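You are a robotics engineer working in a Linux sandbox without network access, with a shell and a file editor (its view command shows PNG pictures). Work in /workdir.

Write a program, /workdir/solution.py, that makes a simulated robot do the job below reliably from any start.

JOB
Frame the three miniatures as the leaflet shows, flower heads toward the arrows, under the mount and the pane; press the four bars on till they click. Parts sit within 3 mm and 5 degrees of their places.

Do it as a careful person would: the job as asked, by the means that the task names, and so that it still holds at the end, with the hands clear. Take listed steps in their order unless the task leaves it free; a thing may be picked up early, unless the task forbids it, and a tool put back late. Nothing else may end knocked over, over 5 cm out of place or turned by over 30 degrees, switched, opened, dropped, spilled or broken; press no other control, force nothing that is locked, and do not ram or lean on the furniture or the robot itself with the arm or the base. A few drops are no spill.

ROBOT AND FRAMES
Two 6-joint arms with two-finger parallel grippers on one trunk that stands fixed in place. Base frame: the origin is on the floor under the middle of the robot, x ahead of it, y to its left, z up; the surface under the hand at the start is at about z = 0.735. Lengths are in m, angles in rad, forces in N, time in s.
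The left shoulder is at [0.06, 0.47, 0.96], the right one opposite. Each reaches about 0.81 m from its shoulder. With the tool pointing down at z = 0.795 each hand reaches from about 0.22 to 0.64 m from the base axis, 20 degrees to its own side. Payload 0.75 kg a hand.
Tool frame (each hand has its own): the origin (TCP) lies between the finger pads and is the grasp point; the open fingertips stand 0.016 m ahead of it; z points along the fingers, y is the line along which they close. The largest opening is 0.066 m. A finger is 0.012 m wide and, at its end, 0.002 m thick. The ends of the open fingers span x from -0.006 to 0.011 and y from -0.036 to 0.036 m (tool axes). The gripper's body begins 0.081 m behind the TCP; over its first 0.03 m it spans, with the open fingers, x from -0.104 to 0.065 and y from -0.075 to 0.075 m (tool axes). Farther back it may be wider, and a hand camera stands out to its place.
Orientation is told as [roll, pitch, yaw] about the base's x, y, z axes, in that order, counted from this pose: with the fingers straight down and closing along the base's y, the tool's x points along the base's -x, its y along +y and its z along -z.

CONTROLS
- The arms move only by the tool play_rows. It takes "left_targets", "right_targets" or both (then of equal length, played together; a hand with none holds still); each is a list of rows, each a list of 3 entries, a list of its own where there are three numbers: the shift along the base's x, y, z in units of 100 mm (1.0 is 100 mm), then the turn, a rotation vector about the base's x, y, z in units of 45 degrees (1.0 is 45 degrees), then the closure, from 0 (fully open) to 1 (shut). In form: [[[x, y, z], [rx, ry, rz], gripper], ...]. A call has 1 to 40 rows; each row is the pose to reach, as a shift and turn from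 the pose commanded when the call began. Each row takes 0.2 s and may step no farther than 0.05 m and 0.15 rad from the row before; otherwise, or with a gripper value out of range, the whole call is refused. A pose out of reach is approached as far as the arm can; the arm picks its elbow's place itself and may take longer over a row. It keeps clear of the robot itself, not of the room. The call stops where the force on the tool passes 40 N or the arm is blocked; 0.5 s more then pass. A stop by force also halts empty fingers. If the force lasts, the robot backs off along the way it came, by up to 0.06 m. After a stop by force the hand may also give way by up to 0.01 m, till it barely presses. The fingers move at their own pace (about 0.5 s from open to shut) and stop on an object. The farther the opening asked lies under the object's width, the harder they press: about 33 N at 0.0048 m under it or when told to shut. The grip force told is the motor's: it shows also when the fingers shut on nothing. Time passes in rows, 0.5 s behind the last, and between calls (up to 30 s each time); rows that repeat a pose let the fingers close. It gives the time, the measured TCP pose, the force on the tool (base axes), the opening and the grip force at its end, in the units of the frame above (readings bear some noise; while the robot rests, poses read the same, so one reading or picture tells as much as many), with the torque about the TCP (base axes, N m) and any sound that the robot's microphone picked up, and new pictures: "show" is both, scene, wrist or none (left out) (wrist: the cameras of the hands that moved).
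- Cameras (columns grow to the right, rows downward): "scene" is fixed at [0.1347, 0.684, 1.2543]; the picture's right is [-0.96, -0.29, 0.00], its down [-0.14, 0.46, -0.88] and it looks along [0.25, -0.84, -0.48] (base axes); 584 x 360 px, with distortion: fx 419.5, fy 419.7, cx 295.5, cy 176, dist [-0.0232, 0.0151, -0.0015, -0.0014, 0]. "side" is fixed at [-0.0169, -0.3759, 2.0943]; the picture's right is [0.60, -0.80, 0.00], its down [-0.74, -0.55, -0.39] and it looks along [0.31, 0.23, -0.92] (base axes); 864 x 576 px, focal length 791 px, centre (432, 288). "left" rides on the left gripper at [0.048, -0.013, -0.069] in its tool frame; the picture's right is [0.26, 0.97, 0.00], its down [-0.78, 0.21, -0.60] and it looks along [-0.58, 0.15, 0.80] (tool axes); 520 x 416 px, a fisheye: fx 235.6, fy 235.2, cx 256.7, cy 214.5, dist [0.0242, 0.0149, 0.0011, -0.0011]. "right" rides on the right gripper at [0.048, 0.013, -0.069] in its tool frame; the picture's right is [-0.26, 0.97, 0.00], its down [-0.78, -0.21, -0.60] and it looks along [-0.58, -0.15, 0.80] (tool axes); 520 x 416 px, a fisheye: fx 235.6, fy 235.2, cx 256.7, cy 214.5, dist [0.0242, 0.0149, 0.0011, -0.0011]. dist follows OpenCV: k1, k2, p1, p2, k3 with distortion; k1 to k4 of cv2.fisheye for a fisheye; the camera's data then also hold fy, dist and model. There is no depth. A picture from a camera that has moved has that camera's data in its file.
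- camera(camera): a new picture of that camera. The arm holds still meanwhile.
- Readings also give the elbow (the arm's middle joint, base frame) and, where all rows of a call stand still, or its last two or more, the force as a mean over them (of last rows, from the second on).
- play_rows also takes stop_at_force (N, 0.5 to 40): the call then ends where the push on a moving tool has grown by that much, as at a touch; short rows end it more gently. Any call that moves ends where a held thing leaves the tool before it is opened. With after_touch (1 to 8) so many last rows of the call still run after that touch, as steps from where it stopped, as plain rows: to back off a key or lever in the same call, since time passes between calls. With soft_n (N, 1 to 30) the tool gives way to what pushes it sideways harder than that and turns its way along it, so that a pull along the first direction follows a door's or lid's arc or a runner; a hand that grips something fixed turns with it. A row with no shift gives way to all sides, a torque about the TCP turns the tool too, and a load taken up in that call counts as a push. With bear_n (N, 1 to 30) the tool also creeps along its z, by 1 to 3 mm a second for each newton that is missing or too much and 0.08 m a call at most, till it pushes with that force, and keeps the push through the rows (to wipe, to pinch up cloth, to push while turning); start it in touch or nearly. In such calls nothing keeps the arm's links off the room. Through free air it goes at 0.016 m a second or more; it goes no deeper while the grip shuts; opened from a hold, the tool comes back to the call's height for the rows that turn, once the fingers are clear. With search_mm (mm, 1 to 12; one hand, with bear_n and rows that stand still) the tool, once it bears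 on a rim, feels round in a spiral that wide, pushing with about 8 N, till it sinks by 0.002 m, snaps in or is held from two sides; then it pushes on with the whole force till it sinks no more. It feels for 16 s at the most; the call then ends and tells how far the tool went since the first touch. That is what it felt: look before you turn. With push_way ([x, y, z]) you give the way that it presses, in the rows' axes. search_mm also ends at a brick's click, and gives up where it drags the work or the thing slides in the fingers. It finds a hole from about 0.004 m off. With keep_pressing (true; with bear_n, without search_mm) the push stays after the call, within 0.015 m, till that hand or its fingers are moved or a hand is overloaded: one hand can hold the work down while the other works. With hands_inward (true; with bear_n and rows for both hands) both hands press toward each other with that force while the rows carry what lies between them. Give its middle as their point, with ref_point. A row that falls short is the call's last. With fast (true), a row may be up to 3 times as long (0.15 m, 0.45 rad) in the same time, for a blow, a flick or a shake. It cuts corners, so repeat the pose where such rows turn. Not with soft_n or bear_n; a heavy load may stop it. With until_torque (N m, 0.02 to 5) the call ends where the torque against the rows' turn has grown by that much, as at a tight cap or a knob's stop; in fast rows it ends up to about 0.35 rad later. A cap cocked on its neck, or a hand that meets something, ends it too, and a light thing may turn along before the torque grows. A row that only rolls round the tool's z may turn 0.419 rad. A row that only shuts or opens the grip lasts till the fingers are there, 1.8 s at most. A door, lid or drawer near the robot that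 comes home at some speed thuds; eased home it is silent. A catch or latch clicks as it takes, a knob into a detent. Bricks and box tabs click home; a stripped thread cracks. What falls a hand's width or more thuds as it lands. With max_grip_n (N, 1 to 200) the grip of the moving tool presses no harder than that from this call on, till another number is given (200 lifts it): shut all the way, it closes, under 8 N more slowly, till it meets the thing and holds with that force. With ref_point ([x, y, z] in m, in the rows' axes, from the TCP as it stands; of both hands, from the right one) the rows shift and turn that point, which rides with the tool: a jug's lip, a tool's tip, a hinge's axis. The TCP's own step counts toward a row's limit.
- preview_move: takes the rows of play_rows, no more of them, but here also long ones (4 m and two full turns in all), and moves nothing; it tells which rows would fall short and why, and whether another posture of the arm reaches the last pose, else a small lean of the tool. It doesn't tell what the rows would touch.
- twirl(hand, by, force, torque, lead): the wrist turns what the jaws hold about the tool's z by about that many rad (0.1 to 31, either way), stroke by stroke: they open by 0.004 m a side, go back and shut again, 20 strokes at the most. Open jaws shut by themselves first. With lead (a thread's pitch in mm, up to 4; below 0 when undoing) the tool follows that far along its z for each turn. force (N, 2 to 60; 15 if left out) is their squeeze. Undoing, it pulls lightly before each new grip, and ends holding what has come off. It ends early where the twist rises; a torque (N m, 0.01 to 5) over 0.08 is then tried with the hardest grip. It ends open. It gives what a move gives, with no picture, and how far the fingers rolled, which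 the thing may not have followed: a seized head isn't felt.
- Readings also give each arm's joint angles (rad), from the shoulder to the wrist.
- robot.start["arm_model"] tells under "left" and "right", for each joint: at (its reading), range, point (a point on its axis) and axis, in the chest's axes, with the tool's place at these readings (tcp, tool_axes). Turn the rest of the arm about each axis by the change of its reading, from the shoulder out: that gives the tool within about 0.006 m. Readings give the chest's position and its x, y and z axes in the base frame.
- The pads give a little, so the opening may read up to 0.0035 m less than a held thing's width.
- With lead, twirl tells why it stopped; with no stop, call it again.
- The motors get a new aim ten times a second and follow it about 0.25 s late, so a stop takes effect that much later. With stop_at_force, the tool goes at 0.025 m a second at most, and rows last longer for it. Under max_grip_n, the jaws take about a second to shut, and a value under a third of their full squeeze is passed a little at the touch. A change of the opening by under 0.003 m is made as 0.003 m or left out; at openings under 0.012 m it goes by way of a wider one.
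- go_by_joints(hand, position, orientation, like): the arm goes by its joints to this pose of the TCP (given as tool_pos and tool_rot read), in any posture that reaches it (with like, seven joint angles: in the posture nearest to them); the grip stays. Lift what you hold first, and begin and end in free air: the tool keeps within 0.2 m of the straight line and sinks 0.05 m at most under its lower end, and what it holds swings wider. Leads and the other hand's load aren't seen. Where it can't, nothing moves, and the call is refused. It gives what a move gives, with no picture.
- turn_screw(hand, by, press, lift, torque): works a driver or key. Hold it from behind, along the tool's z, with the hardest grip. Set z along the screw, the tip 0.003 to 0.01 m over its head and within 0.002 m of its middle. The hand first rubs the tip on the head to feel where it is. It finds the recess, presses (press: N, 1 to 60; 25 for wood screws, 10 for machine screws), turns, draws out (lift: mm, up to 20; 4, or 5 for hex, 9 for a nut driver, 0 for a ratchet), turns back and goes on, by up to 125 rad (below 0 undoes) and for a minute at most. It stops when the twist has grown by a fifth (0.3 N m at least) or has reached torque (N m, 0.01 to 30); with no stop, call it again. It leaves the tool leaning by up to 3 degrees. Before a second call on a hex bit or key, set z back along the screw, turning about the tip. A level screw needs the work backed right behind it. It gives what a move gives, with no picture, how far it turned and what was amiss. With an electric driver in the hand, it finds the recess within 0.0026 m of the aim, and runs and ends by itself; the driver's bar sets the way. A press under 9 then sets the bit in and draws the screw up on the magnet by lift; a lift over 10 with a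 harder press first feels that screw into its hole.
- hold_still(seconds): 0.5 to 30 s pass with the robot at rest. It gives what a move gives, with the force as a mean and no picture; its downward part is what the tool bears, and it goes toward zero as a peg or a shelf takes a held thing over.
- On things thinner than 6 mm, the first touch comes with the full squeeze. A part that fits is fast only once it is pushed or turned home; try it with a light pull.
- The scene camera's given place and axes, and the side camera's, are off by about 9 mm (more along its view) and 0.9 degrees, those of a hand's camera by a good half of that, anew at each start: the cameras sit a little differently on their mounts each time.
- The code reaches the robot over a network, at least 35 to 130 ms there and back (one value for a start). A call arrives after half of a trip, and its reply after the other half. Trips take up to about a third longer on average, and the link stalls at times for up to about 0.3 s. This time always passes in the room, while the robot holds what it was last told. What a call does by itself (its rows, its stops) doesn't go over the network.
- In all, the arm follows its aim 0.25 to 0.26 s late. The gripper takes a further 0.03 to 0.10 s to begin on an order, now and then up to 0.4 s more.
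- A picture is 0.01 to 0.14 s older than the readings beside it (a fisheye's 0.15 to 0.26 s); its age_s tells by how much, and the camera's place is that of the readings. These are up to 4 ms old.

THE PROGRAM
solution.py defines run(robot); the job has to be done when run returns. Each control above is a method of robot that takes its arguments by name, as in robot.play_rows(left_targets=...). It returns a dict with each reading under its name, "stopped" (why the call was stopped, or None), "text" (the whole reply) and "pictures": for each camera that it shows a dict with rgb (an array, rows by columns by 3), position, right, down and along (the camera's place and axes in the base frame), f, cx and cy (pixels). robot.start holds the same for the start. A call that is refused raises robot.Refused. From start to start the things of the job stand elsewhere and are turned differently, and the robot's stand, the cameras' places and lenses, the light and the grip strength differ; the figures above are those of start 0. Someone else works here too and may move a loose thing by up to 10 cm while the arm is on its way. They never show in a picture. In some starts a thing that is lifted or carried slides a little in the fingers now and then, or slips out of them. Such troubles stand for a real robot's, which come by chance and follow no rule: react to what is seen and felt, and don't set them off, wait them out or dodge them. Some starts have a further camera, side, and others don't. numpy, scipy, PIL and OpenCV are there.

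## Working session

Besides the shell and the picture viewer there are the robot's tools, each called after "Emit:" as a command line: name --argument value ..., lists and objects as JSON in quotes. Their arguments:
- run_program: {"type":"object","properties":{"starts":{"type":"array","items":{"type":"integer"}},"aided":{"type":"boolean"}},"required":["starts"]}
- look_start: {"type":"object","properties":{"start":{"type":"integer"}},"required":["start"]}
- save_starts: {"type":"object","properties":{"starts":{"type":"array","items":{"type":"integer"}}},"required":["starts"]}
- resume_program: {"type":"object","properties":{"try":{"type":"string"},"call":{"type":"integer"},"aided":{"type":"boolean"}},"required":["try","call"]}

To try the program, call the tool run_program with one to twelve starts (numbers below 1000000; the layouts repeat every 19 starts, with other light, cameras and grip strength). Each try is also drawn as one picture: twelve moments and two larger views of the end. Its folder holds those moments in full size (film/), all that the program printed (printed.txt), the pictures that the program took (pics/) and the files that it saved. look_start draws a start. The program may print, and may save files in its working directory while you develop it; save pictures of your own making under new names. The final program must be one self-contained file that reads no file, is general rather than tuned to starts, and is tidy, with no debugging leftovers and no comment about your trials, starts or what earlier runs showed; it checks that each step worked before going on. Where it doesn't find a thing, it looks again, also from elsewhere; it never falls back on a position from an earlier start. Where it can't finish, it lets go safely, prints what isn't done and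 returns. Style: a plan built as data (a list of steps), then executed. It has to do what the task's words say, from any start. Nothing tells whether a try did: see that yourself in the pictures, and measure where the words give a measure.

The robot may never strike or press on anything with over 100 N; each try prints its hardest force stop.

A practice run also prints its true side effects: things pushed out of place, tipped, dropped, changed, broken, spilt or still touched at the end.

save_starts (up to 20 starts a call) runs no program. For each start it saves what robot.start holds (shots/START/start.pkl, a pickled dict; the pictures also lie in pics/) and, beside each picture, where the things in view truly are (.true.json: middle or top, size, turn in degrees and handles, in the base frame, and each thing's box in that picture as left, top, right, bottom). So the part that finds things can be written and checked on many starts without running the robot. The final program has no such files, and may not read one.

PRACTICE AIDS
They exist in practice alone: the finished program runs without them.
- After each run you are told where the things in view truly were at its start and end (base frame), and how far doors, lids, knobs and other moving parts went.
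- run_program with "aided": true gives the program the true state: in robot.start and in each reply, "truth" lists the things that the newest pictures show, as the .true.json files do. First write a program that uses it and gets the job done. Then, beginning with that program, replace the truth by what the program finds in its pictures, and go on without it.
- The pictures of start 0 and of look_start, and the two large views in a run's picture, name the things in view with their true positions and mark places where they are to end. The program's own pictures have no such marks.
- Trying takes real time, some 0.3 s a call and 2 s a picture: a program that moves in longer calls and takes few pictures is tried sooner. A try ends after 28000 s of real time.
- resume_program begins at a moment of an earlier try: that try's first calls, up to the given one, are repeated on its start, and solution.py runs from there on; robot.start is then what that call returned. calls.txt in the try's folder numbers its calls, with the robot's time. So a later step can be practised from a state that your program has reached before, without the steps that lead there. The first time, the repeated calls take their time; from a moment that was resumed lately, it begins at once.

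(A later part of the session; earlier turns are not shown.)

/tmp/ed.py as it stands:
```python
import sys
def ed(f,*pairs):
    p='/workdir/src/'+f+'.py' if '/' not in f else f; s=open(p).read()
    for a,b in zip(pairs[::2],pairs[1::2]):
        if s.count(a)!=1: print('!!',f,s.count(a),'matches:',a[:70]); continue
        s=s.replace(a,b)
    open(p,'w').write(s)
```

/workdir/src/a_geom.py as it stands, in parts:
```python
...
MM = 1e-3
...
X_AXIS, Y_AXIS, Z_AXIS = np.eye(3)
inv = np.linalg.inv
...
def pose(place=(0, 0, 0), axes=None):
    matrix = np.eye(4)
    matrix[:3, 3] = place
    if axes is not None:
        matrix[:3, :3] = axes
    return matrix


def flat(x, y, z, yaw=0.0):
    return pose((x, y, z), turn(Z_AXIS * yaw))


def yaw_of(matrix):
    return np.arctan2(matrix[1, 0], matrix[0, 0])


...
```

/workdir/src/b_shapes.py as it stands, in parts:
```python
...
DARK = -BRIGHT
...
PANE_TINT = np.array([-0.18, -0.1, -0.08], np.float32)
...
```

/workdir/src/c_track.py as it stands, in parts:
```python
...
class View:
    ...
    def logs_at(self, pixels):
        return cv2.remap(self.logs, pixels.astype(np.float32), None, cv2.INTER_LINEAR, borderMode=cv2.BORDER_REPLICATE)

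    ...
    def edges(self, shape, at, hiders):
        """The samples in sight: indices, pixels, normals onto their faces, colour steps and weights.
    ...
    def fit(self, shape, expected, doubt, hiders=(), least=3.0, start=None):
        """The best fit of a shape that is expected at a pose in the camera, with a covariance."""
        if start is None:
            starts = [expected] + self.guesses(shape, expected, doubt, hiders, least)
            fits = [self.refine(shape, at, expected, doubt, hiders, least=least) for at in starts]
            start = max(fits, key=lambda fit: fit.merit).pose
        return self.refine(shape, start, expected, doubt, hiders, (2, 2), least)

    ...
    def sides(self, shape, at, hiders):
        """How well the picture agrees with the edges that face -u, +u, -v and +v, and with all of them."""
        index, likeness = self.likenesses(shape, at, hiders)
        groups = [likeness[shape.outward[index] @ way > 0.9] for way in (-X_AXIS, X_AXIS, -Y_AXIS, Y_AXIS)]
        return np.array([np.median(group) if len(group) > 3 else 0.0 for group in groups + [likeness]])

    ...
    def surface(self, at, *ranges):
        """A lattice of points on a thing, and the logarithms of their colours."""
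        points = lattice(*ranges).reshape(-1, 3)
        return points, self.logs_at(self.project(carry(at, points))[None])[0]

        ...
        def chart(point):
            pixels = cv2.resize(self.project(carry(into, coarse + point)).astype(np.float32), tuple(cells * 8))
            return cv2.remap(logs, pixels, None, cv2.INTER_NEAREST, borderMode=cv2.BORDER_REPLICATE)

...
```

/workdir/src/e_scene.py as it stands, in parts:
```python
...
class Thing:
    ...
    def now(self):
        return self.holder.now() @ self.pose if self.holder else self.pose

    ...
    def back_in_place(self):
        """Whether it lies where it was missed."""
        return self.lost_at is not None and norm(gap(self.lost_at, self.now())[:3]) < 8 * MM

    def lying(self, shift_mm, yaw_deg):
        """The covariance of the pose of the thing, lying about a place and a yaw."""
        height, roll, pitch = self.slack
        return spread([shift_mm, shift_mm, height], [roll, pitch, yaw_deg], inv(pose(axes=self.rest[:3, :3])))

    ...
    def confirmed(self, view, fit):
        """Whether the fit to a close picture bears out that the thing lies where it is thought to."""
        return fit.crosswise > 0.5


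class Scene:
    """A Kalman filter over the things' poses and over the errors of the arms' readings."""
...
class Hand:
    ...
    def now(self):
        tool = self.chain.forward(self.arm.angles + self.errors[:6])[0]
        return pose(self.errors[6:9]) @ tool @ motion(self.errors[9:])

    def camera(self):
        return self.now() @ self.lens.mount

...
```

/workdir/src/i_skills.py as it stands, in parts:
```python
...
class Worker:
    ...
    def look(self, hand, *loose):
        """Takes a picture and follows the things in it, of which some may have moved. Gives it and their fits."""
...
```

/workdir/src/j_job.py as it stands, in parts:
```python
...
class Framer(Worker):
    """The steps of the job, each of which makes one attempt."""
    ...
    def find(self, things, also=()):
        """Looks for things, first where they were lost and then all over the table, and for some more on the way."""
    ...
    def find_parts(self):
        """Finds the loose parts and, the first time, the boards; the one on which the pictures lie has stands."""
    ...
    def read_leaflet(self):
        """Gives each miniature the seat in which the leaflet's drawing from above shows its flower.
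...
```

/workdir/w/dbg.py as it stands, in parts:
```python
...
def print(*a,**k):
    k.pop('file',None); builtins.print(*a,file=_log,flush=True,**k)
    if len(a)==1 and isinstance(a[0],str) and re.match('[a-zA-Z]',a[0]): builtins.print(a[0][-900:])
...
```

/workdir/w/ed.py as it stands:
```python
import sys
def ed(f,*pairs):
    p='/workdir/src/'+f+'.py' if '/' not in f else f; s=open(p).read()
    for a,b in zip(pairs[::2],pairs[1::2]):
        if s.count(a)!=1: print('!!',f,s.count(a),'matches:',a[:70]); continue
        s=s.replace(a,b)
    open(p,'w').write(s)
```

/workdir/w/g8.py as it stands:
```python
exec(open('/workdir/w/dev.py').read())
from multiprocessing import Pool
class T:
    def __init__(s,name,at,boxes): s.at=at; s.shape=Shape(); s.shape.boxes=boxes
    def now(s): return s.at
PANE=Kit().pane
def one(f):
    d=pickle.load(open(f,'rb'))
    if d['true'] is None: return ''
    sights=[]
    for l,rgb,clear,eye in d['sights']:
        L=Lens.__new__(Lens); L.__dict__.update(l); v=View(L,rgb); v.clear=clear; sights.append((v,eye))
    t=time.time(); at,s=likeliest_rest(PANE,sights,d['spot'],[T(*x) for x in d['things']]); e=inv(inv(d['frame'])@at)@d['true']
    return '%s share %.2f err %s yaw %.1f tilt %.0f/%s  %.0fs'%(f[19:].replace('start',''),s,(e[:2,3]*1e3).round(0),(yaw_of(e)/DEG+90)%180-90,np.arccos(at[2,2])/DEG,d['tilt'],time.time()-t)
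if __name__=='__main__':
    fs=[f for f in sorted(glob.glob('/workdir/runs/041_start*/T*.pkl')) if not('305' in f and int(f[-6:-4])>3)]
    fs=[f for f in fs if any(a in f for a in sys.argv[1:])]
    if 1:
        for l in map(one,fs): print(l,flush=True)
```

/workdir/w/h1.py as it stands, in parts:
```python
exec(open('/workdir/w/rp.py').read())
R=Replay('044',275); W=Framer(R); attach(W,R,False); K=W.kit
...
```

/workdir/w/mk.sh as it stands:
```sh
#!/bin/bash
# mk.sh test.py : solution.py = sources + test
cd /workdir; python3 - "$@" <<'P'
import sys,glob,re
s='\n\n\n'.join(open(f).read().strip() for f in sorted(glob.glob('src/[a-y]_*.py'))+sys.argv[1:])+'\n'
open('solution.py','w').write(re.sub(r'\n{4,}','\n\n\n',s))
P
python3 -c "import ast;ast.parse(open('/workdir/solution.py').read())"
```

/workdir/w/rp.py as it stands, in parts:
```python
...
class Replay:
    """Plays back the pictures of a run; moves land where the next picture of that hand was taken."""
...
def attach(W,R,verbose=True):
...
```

View /workdir/w/b.png

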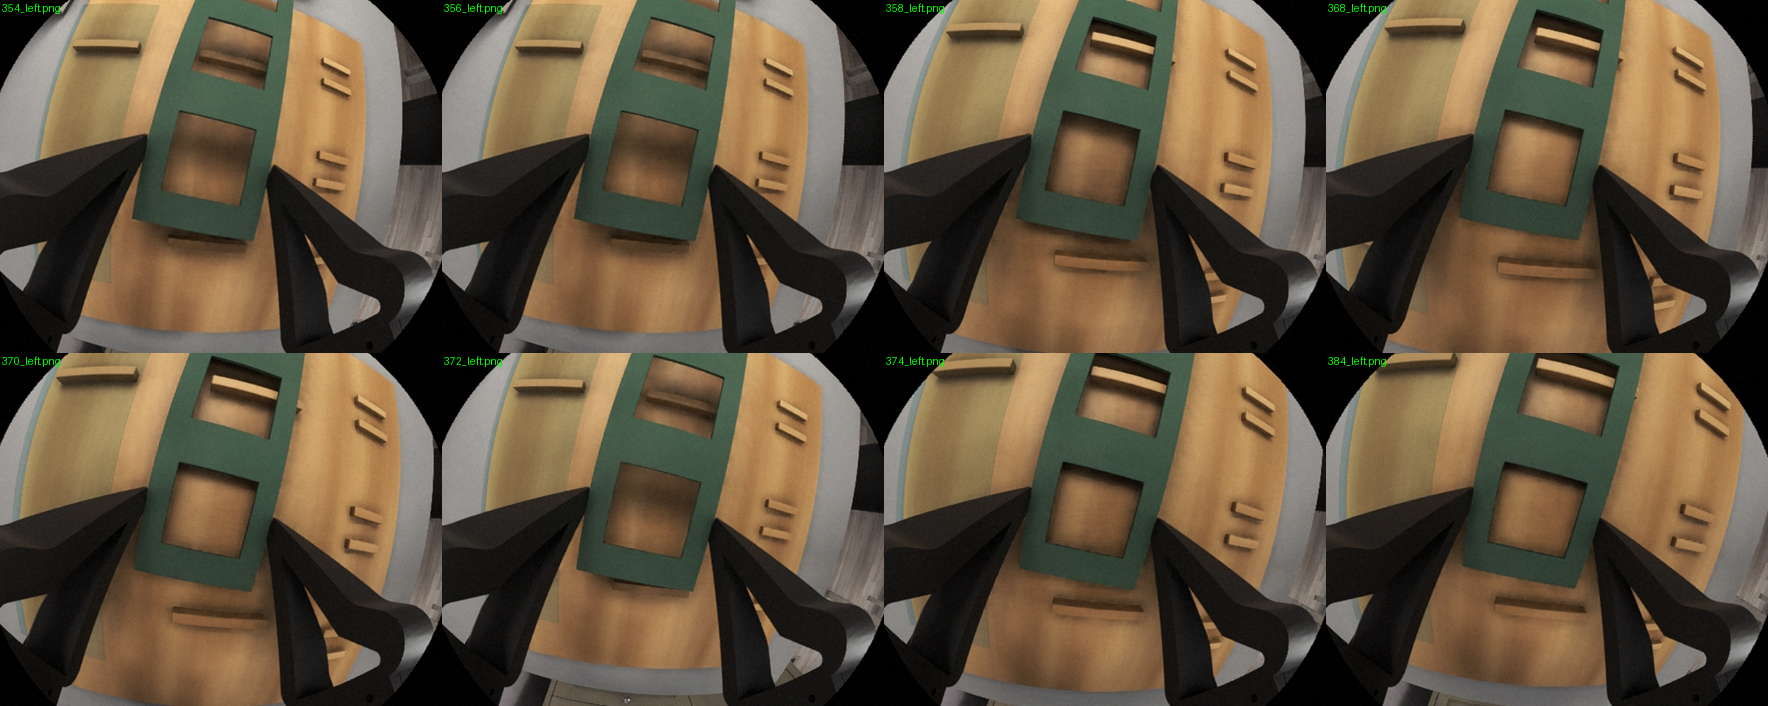

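```bash
cd /workdir; sed -n '/^def pane_shape/,/^def bar_shape/p;/^def board_shape/,/^def /p' src/b_shapes.py | head -50; grep -n "STANDS" src/b_shapes.py; cat > w/h2.py <<'E'
exec(open('/workdir/w/rp.py').read())
R=Replay('044',275); W=Framer(R); attach(W,R,False); K=W.kit
W.find([K.frame]); W.find([K.leaflet]); W.read_leaflet()
S=[]; _l=Framer.look_at
def la(s,*a):
    h,v=_l(s,*a)
    if h: S.append((R.last[-13:],h,v,h.camera()))
    return h,v
Framer.look_at=la
_d=Scene.discover
Scene.discover=lambda s,h,v,t,*a: t is not K.pane and t is not K.miniatures[1] and _d(s,h,v,t,*a)
R.files=[f for f in R.files if int(f.split('/')[-1][:3])<=110]
try: W.find_parts()
except (End,Trouble): pass
B=K.boards[1].now(); out=[]
for n,h,v,cam in S:
    if h.side!='left': continue
    fing=v.rgb[v.lens.circle&~v.clear]; fing=np.median(fing,0)
    P=inv(cam)@flat(*(K.mount.now()[:2,3]+[.09,0]),.749,yaw_of(K.mount.now())); M=inv(cam)@flat(*(K.miniatures[2].now()[:2,3]+[0,.08]),.746,-np.pi/2)
    out.append((n,dict(vars(v.lens),all_rays=None,masks={}),v.rgb.astype(np.uint8),v.clear,P,M,cam))
    f=v.fit(K.pane.shape,P,K.pane.lying(3,1)*.5,(),1.0); i,px,nn,c,_=v.edges(K.pane.shape,f.pose,())
    if len(i)>30:
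        a,b=v.logs_at(np.stack([px+2.5*nn,px-2.5*nn])); print(n,'pane',f.found,'%.2f'%f.share,'step',np.median(a-b,0),'out',np.exp(np.median(b,0))-10,'sides',v.sides(K.pane.shape,f.pose,()),'fingers',fing)
    f=v.fit(K.miniatures[1].shape,M,K.miniatures[1].lying(3,2))
    if f.found>8:
        side=np.linspace(-18*MM,18*MM,21); p,l=v.surface(f.pose@pose(K.miniatures[1].shape.size*Z_AXIS),side,side,[0.]); o=np.argsort(l.sum(1)); print(n,'   mini',f.found,'%.2f'%f.share,'paper',np.exp(l[o[-100:]].mean(0))-10,'ink',np.exp(l[o[:50]].mean(0))-10,np.exp(l[o[50:120]].mean(0))-10)
pickle.dump(out,open('/tmp/v275.pkl','wb'))
E
export OMP_NUM_THREADS=1 OPENBLAS_NUM_THREADS=1; timeout 100 python3 w/h2.py
```

```text
def board_shape(u=140.0, v=125.0, top=6.0, stands=False):
    """A board, bare or with the stands for the miniatures (toward -v) and the rails for the sheets."""
    shape = Shape(firm=0.25, plain=True)
    shape.box(-u, u, -v, v, 0, top)
    shape.rim(-u, u, -v, v, top, WOODEN, WOODEN, top, step=6)
    if stands:
        for middle in (-80, 0, 80):
            shape.box(middle - 12, middle + 12, -98, -72, top, 11)
        for rail_u, rail_v in itertools.product((-60, 60), (0, 90)):
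            shape.box(rail_u - 3, rail_u + 3, rail_v - 25, rail_v + 25, top, 14)
    return shape.done()


MINIATURE_STANDS = [flat(u * MM, -85 * MM, 11 * MM, yaw) for u in (-80, 0, 80) for yaw in np.arange(8) * 45 * DEG]
SHEET_STANDS = [flat(u * MM, v * MM, z * MM, yaw) for v, z, shift in ((-85, 11, 40), (0, 14, 25), (90, 14, 25))
                for u in (-shift, 0, shift) for yaw in (0, np.pi)]
DRAWN_WINDOWS = np.array([(u, 66.5, 0) for u in (125.5, 151.5, 177.5)]) * MM


def leaflet_shape(u=210.0, v=305.0):
def pane_shape(u=95.0, v=30.0, top=2.0):
    shape = Shape(glassy=True)
    shape.box(-u, u, -v, v, 0, top)
    shape.rim(-u, u, -v, v, top, TINTED, UNSEEN, step=2)
    shape.rim(-u, u, -v, v, 0, UNSEEN, TINTED, step=2)
    return shape.done()


def bar_shape(u, inlaid=False, v=10.2, body=12.6, top=13.2, gold=6.4):
176:MINIATURE_STANDS = [flat(u * MM, -85 * MM, 11 * MM, yaw) for u in (-80, 0, 80) for yaw in np.arange(8) * 45 * DEG]
177:SHEET_STANDS = [flat(u * MM, v * MM, z * MM, yaw) for v, z, shift in ((-85, 11, 40), (0, 14, 25), (90, 14, 25))
/035_left.png pane 9 0.42 step [-0.08 -0.06 -0.01] out [254.19 196.05 117.67] sides [0.85 0.19 0.3  0.01 0.3 ] fingers [46. 37. 33.]
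/035_left.png    mini 20 1.00 paper [254.66 253.46 241.99] ink [196.28 169.02 173.97] [240.33 217.25 210.47]
/040_left.png pane 40 0.47 step [-0.01 -0.03 -0.03] out [250.58 187.65 126.13] sides [0.52 0.18 0.18 0.   0.07] fingers [50. 41. 36.]
/043_left.png pane 59 0.55 step [ 0.01 -0.01 -0.06] out [243.47 182.27 139.3 ] sides [0.42 0.   0.56 0.   0.  ] fingers [43. 35. 31.]
/048_left.png pane 21 0.31 step [-0.04 -0.07 -0.21] out [251.99 203.05 135.05] sides [0.62 0.   0.3  0.03 0.15] fingers [46. 37. 33.]
/048_left.png    mini 33 1.00 paper [254.58 254.39 250.76] ink [188.56 164.16 169.95] [240.93 217.64 214.45]
/073_left.png pane 34 0.62 step [-0.1  -0.08 -0.08] out [233.74 184.4  114.84] sides [1.11 0.92 0.7  0.01 0.42] fingers [43. 35. 30.]
/077_left.png pane 40 0.70 step [-0.08 -0.05 -0.03] out [252.1  181.19 119.12] sides [1.03 0.22 0.61 0.   0.47] fingers [52. 42. 36.]
/077_left.png    mini 22 1.00 paper [254.41 253.37 244.54] ink [201.61 175.5  178.75] [244.32 224.55 215.87]
/080_left.png pane 47 0.50 step [-0.04 -0.03 -0.08] out [248.6  191.69 129.6 ] sides [0.47 0.   0.49 0.12 0.3 ] fingers [46. 37. 33.]
/080_left.png    mini 18 1.00 paper [254.64 253.74 244.13] ink [0.37 0.34 0.23] [1.78 1.45 1.09]
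/082_left.png pane 32 0.42 step [-0.04 -0.07 -0.08] out [254.16 210.13 133.56] sides [0.44 0.2  0.21 0.25 0.23] fingers [50. 41. 36.]
/082_left.png    mini 35 1.00 paper [254.56 254.45 254.01] ink [197.7  172.66 179.29] [245.65 227.23 223.92]
/106_left.png pane 55 0.80 step [-0.08 -0.09 -0.09] out [248.54 192.38 121.87] sides [1.15 0.44 0.5  0.23 0.44] fingers [44. 36. 31.]
/108_left.png pane 48 0.70 step [-0.01 -0.01 -0.07] out [219.31 170.95 118.71] sides [0.   0.58 0.84 0.08 0.15] fingers [47. 38. 33.]
```

```bash
cd /workdir/w; cp -r ../src old12; python3 - <<'E'
from ed import ed
ed('b_shapes',
'''FLOWER_HUES = ''','''BURNT = np.log(242 + 10)
FLOWER_HUES = ''',
'''    def likeness(self, rise, contrast):
        """How well colour steps agree with those of edges: about 1 where they do."""
        if self.glassy:
            off = rise - PANE_TINT
            return 1.4 * np.exp(-(off * off) @ np.full(3, 1 / 0.13 ** 2, np.float32)) * contrast.any(-1)
        contrast = contrast.astype(np.float32)
''','''    def likeness(self, inner, outer, contrast):
        """How well the steps from outer to inner colours agree with those of edges: about 1 where they do."""
        if self.glassy:
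            off = tint(inner, outer) - PANE_TINT
            return 1.4 * np.exp(-(off * off) @ np.full(3, 1 / 0.13 ** 2, np.float32)) * contrast.any(-1)
        rise, contrast = inner - outer, contrast.astype(np.float32)
''',
'''class Shape:
''','''def tint(inner, outer):
    """The step from outer to inner colours across the edge of glass. Where red is burnt out, it goes by green."""
    rise = inner - outer
    rise[..., 0] = np.where(outer[..., 0] > BURNT, rise[..., 1] * PANE_TINT[0] / PANE_TINT[1], rise[..., 0])
    return rise


class Shape:
''')
ed('c_track',
'''        The faint edges of glass count only where the ground behind them is plain.
''','''        The faint edges of glass count only where the ground behind them is plain. Where its red is burnt out,
        they show as a mere darkening.
''',
'''        index = np.flatnonzero(keep)
''','''        if shape.glassy:
            contrast[self.logs_at((pixels - 2.5 * normal)[None])[0, :, 0] > BURNT] = DARK / shape.firm
        index = np.flatnonzero(keep)
''',
'''        return index, shape.likeness(inner - outer, contrast)
''','''        return index, shape.likeness(inner, outer, contrast)
''',
'''        off = self.logs_at(pixels[0]) - self.logs_at(pixels[1]) - 0.8 * PANE_TINT
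''','''        off = tint(*map(self.logs_at, pixels)) - 0.8 * PANE_TINT
''',
'''        """Points on a white square, and the hues printed there."""
''','''        """Points on a white square, and the hues printed there.

        Paper that is burnt out hides the picture's colour cast, which is then taken from the black fingers.
        """
''',
'''        ink = logs - logs[logs.sum(1) >= np.percentile(logs.sum(1), 70)].mean(0)
''','''        paper = logs[logs.sum(1) >= np.percentile(logs.sum(1), 70)].mean(0)
        ink = logs - paper
        if np.median(paper) > BURNT:
            cast = np.log(np.median(self.rgb[self.lens.circle & ~self.clear], 0) + 10) - paper
            ink -= (cast - cast.mean()) * (ink.mean(1, keepdims=True) / -0.15).clip(0, 1)
''',
'''                rise = chart(point - 0.8 * step * outward) - chart(point + 0.8 * step * outward)
                likeness = shape.likeness(rise, shape.outline[k])
''','''                inner, outer = chart(point - 0.8 * step * outward), chart(point + 0.8 * step * outward)
                likeness = shape.likeness(inner, outer, shape.outline[k])
''',
'''shape.likeness(rise, shape.crease[k])''','''shape.likeness(inner, outer, shape.crease[k])''')
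ed('i_skills',
'''        """Looks whether a thing is still in its place. One that was missed and then found there again is believed."""
        view, fits = self.look(hand, thing)
        if not (thing.back_in_place() or thing.invisible or (thing in fits and thing.confirmed(view, fits[thing]))):
''','''        """Looks whether a thing is still in its place.

        One that was missed and then found there again is believed, and so is a board, which a held sheet can hide.
        """
        view, fits = self.look(hand, thing)
        believed = thing.back_in_place() or thing.invisible or thing in self.kit.boards
        if not (believed or (thing in fits and thing.confirmed(view, fits[thing]))):
''')
E
cd /workdir; grep -n "likeness(" src/*.py; sed -i "s/<=48\]/<=130]/" w/h1.py; export OMP_NUM_THREADS=1 OPENBLAS_NUM_THREADS=1; timeout 200 python3 w/h1.py 2>&1 | cut -c1-200
```

```text
src/b_shapes.py:84:    def likeness(self, inner, outer, contrast):
src/c_track.py:230:        return index, shape.likeness(inner, outer, contrast)
src/c_track.py:294:                likeness = shape.likeness(inner, outer, shape.outline[k])
src/c_track.py:297:                    likeness = np.where(walled, shape.likeness(inner, outer, shape.crease[k]), likeness)
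   mini 013_right.png [-0.15  0.04  1.    0.85  0.83] {'pink': 0.0009, 'purple': 0.0007, 'yellow': 0.0793} [2.58 1.66 0.  ] 12.651636896804927 False
   mini 013_right.png [-0.15  0.16  1.    0.85  0.76] {'pink': 0.0006, 'purple': 0.001, 'yellow': 0.0764} [1.43 0.4  0.  ] 10.327071596735246 False
   mini 028_right.png [ 0.37 -0.    1.    0.74  0.68] {'pink': 0.0007, 'purple': 0.0003, 'yellow': 0.0011} [2.36 6.3  0.  ] 17.02955586362131 False
   pane rec 19 0.57 [0.   0.36 0.82 0.   0.8 ] [[1, -1], [-1, -1]]
   pane rec 63 1.00 [0. 0. 0. 0. 0.] [[-1, 1], [1, -1]]
   pane rec 58 0.83 [0. 0. 0. 0. 0.] [[-1, -1], [-1, -1]]
   pane rec 40 0.59 [0.   0.25 0.56 0.95 0.48] [[-1, -1], [-1, -1]]
   pane rec 31 0.57 [0.1  1.05 0.56 0.69 0.62] [[-1, 1], [-1, 1]]
      pane fit /040_left.png [421.17 354.68 745.34] 43 0.61 step [-0.01 -0.03 -0.03] rgb [250.3  185.32 129.1 ]
      pane fit /040_left.png [423.03 357.93 726.86] 44 0.54 step [-0.03 -0.06 -0.03] rgb [252.18 192.28 124.76]
   pane rec 43 0.61 [0.32 0.65 0.3  0.09 0.3 ] [[-1, -1], [-1, -1]]
   pane rec 43 0.55 [0.   0.38 0.14 0.63 0.23] [[-1, -1], [-1, -1]]
   pane rec 44 0.54 [0.15 0.65 0.22 0.84 0.42] [[-1, 1], [-1, -1]]
   mini /043_left.png [1.   0.79 0.76 0.9  0.88] {'pink': 0.0, 'purple': 0.0004, 'yellow': 0.0088} [ 11.7  -11.64   0.  ] 5.109268747907569 False
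      pane fit /043_left.png [421.48 327.58 738.46] 44 0.48 step [-0.01 -0.02 -0.06] rgb [252.55 191.68 132.75]
   mini /048_left.png [1.   1.   1.   0.99 1.  ] {'pink': 0.0, 'purple': 0.0001, 'yellow': 0.0468} [0.05 0.65 0.  ] 17.293776602148334 False
   mini /048_left.png [1.   1.   1.   0.99 1.  ] {'pink': 0.0, 'purple': 0.0001, 'yellow': 0.0467} [-0.01  0.61  0.  ] 17.27782339303172 False
   mini /048_left.png [1.   1.   1.   0.99 1.  ] {'pink': 0.0, 'purple': 0.0091, 'yellow': 0.0008} [0.19 6.43 0.  ] 8.216601489778053 True
   pane rec 61 0.67 [0.14 0.86 0.36 1.13 0.81] [[-1, -1], [-1, -1]]
   pane rec 54 0.60 [1.01 0.14 0.4  1.13 0.86] [[-1, 1], [-1, -1]]
   pane rec 53 0.54 [0.   0.93 0.24 1.1  0.62] [[1, -1], [-1, -1]]
   pane rec 47 0.51 [0.05 1.   0.12 0.93 0.47] [[-1, 1], [-1, -1]]
      pane fit /077_left.png [422.11 358.99 740.01] 52 0.90 step [-0.08 -0.06 -0.03] rgb [253.12 186.08 119.23]
      pane fit /077_left.png [421.89 326.79 739.61] 47 0.67 step [-0.03 -0.03 -0.04] rgb [253.38 189.63 121.24]
   pane rec 47 0.67 [0.   0.07 0.64 0.07 0.11] [[1, -1], [-1, -1]]
   pane rec 36 0.66 [0.   0.45 0.56 0.   0.48] [[1, -1], [-1, -1]]
   pane rec 18 0.50 [0.01 0.   0.13 0.04 0.08] [[-1, -1], [-1, -1]]
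      pane fit /080_left.png [422.07 355.59 742.59] 82 0.86 step [-0.04 -0.04 -0.08] rgb [245.99 191.3  128.99]
      pane fit /080_left.png [422.   353.47 743.97] 81 0.86 step [-0.04 -0.03 -0.08] rgb [245.47 190.61 129.05]
      pane fit /080_left.png [422.17 364.39 735.16] 71 0.75 step [-0.07 -0.06 -0.07] rgb [251.7  194.66 126.48]
      pane fit /080_left.png [422.08 389.08 742.68] 75 0.80 step [-0.01 -0.02 -0.1 ] rgb [243.71 184.74 124.01]
      pane fit /080_left.png [421.5  316.42 739.11] 62 0.78 step [-0.04 -0.06 -0.08] rgb [252.82 199.88 131.1 ]
   pane rec 82 0.86 [0.23 0.   1.04 0.15 0.3 ] [[-1, 0], [-1, -1]]
   pane rec 75 0.80 [0.   0.   0.98 0.12 0.15] [[-1, -1], [-1, -1]]
   pane rec 71 0.75 [0.37 0.19 1.02 0.73 0.87] [[-1, -1], [-1, -1]]
   pane rec 52 0.52 [0.04 0.09 0.9  0.19 0.14] [[-1, 1], [-1, -1]]
   pane rec 62 0.66 [0.3  0.05 0.   1.15 0.57] [[-1, 1], [-1, -1]]
   pane rec 51 0.62 [0.08 0.   0.5  0.97 0.5 ] [[-1, 1], [-1, -1]]
   pane rec 46 0.65 [0.   0.45 0.48 0.89 0.72] [[-1, 1], [-1, -1]]
   pane rec 44 0.56 [0.06 0.93 0.37 1.07 0.78] [[-1, -1], [-1, -1]]
      pane fit /108_left.png [422.79 352.18 738.46] 57 0.82 step [-0.02 -0.02 -0.07] rgb [223.38 173.05 117.98]
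      pane fit /113_left.png [421.39 352.2  737.89] 76 0.69 step [-0.02 -0.03 -0.04] rgb [252.33 195.84 131.26]
   pane rec 76 0.69 [0.48 0.28 0.26 0.29 0.31] [[-1, -1], [-1, -1]]
      pane fit /117_left.png [422.14 352.92 748.09] 52 0.94 step [-0.07 -0.08 -0.11] rgb [245.71 197.86 128.87]
   pane rec 52 0.94 [0.84 1.26 1.15 0.   1.11] [[-1, -1], [-1, -1]]
      pane fit /117_left.png [422.03 352.62 748.15] 52 0.94 step [-0.06 -0.08 -0.1 ] rgb [245.18 197.94 128.83]
    table [  0.   0. 735.] yaw 0 tilt 0.0
    trunk [0. 0. 0.] yaw 0 tilt 0.0
    frame [335.84  55.89 735.45] yaw -98 tilt 0.1
    leaflet [501.56  58.82 737.15] yaw -91 tilt 75.8
    wall [653.79  59.45   0.01] yaw -91 tilt 0.1
    one board [ 328.21 -230.04  734.67] yaw -86 tilt 0.1
    first long bar [ 352.72 -228.39  741.04] yaw -86 tilt 1.8
    first short bar [ 216.44 -226.19  741.29] yaw -145 tilt 1.2
    second long bar [ 412.71 -224.12  740.82] yaw -86 tilt 1.6
    second short bar [452.51  44.67 735.05] yaw -23 tilt 1.8
    other board [331.14 352.16 734.7 ] yaw -90 tilt 0.1
    pink miniature [245.56 272.71 746.4 ] yaw -90 tilt 1.1
    mount [331.05 352.27 749.91] yaw -90 tilt 0.2
    purple miniature [246.34 432.78 746.24] yaw -90 tilt 2.2
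    yellow miniature [246.   352.81 746.53] yaw -90 tilt 1.9
    pane [422.03 352.62 748.13] yaw -90 tilt 0.2
```

```bash
cd /workdir; w/mk.sh; awk 'length>120' solution.py; grep -nE "print\(|open\(|pickle|truth|imwrite" solution.py; cp solution.py w/final_046.py; export OMP_NUM_THREADS=1 OPENBLAS_NUM_THREADS=1; timeout 40 python3 w/g8.py 301/T07
```

```text
2422:            print(f"{step.name}: {trouble}")
2425:    print("Not done: " + "; ".join(step.name for step in plan if not step.done()) if step else "Done.")
tart301/T07.pkl share 0.55 err [ 0. -1.] yaw -0.1 tilt 2/2  10s
```

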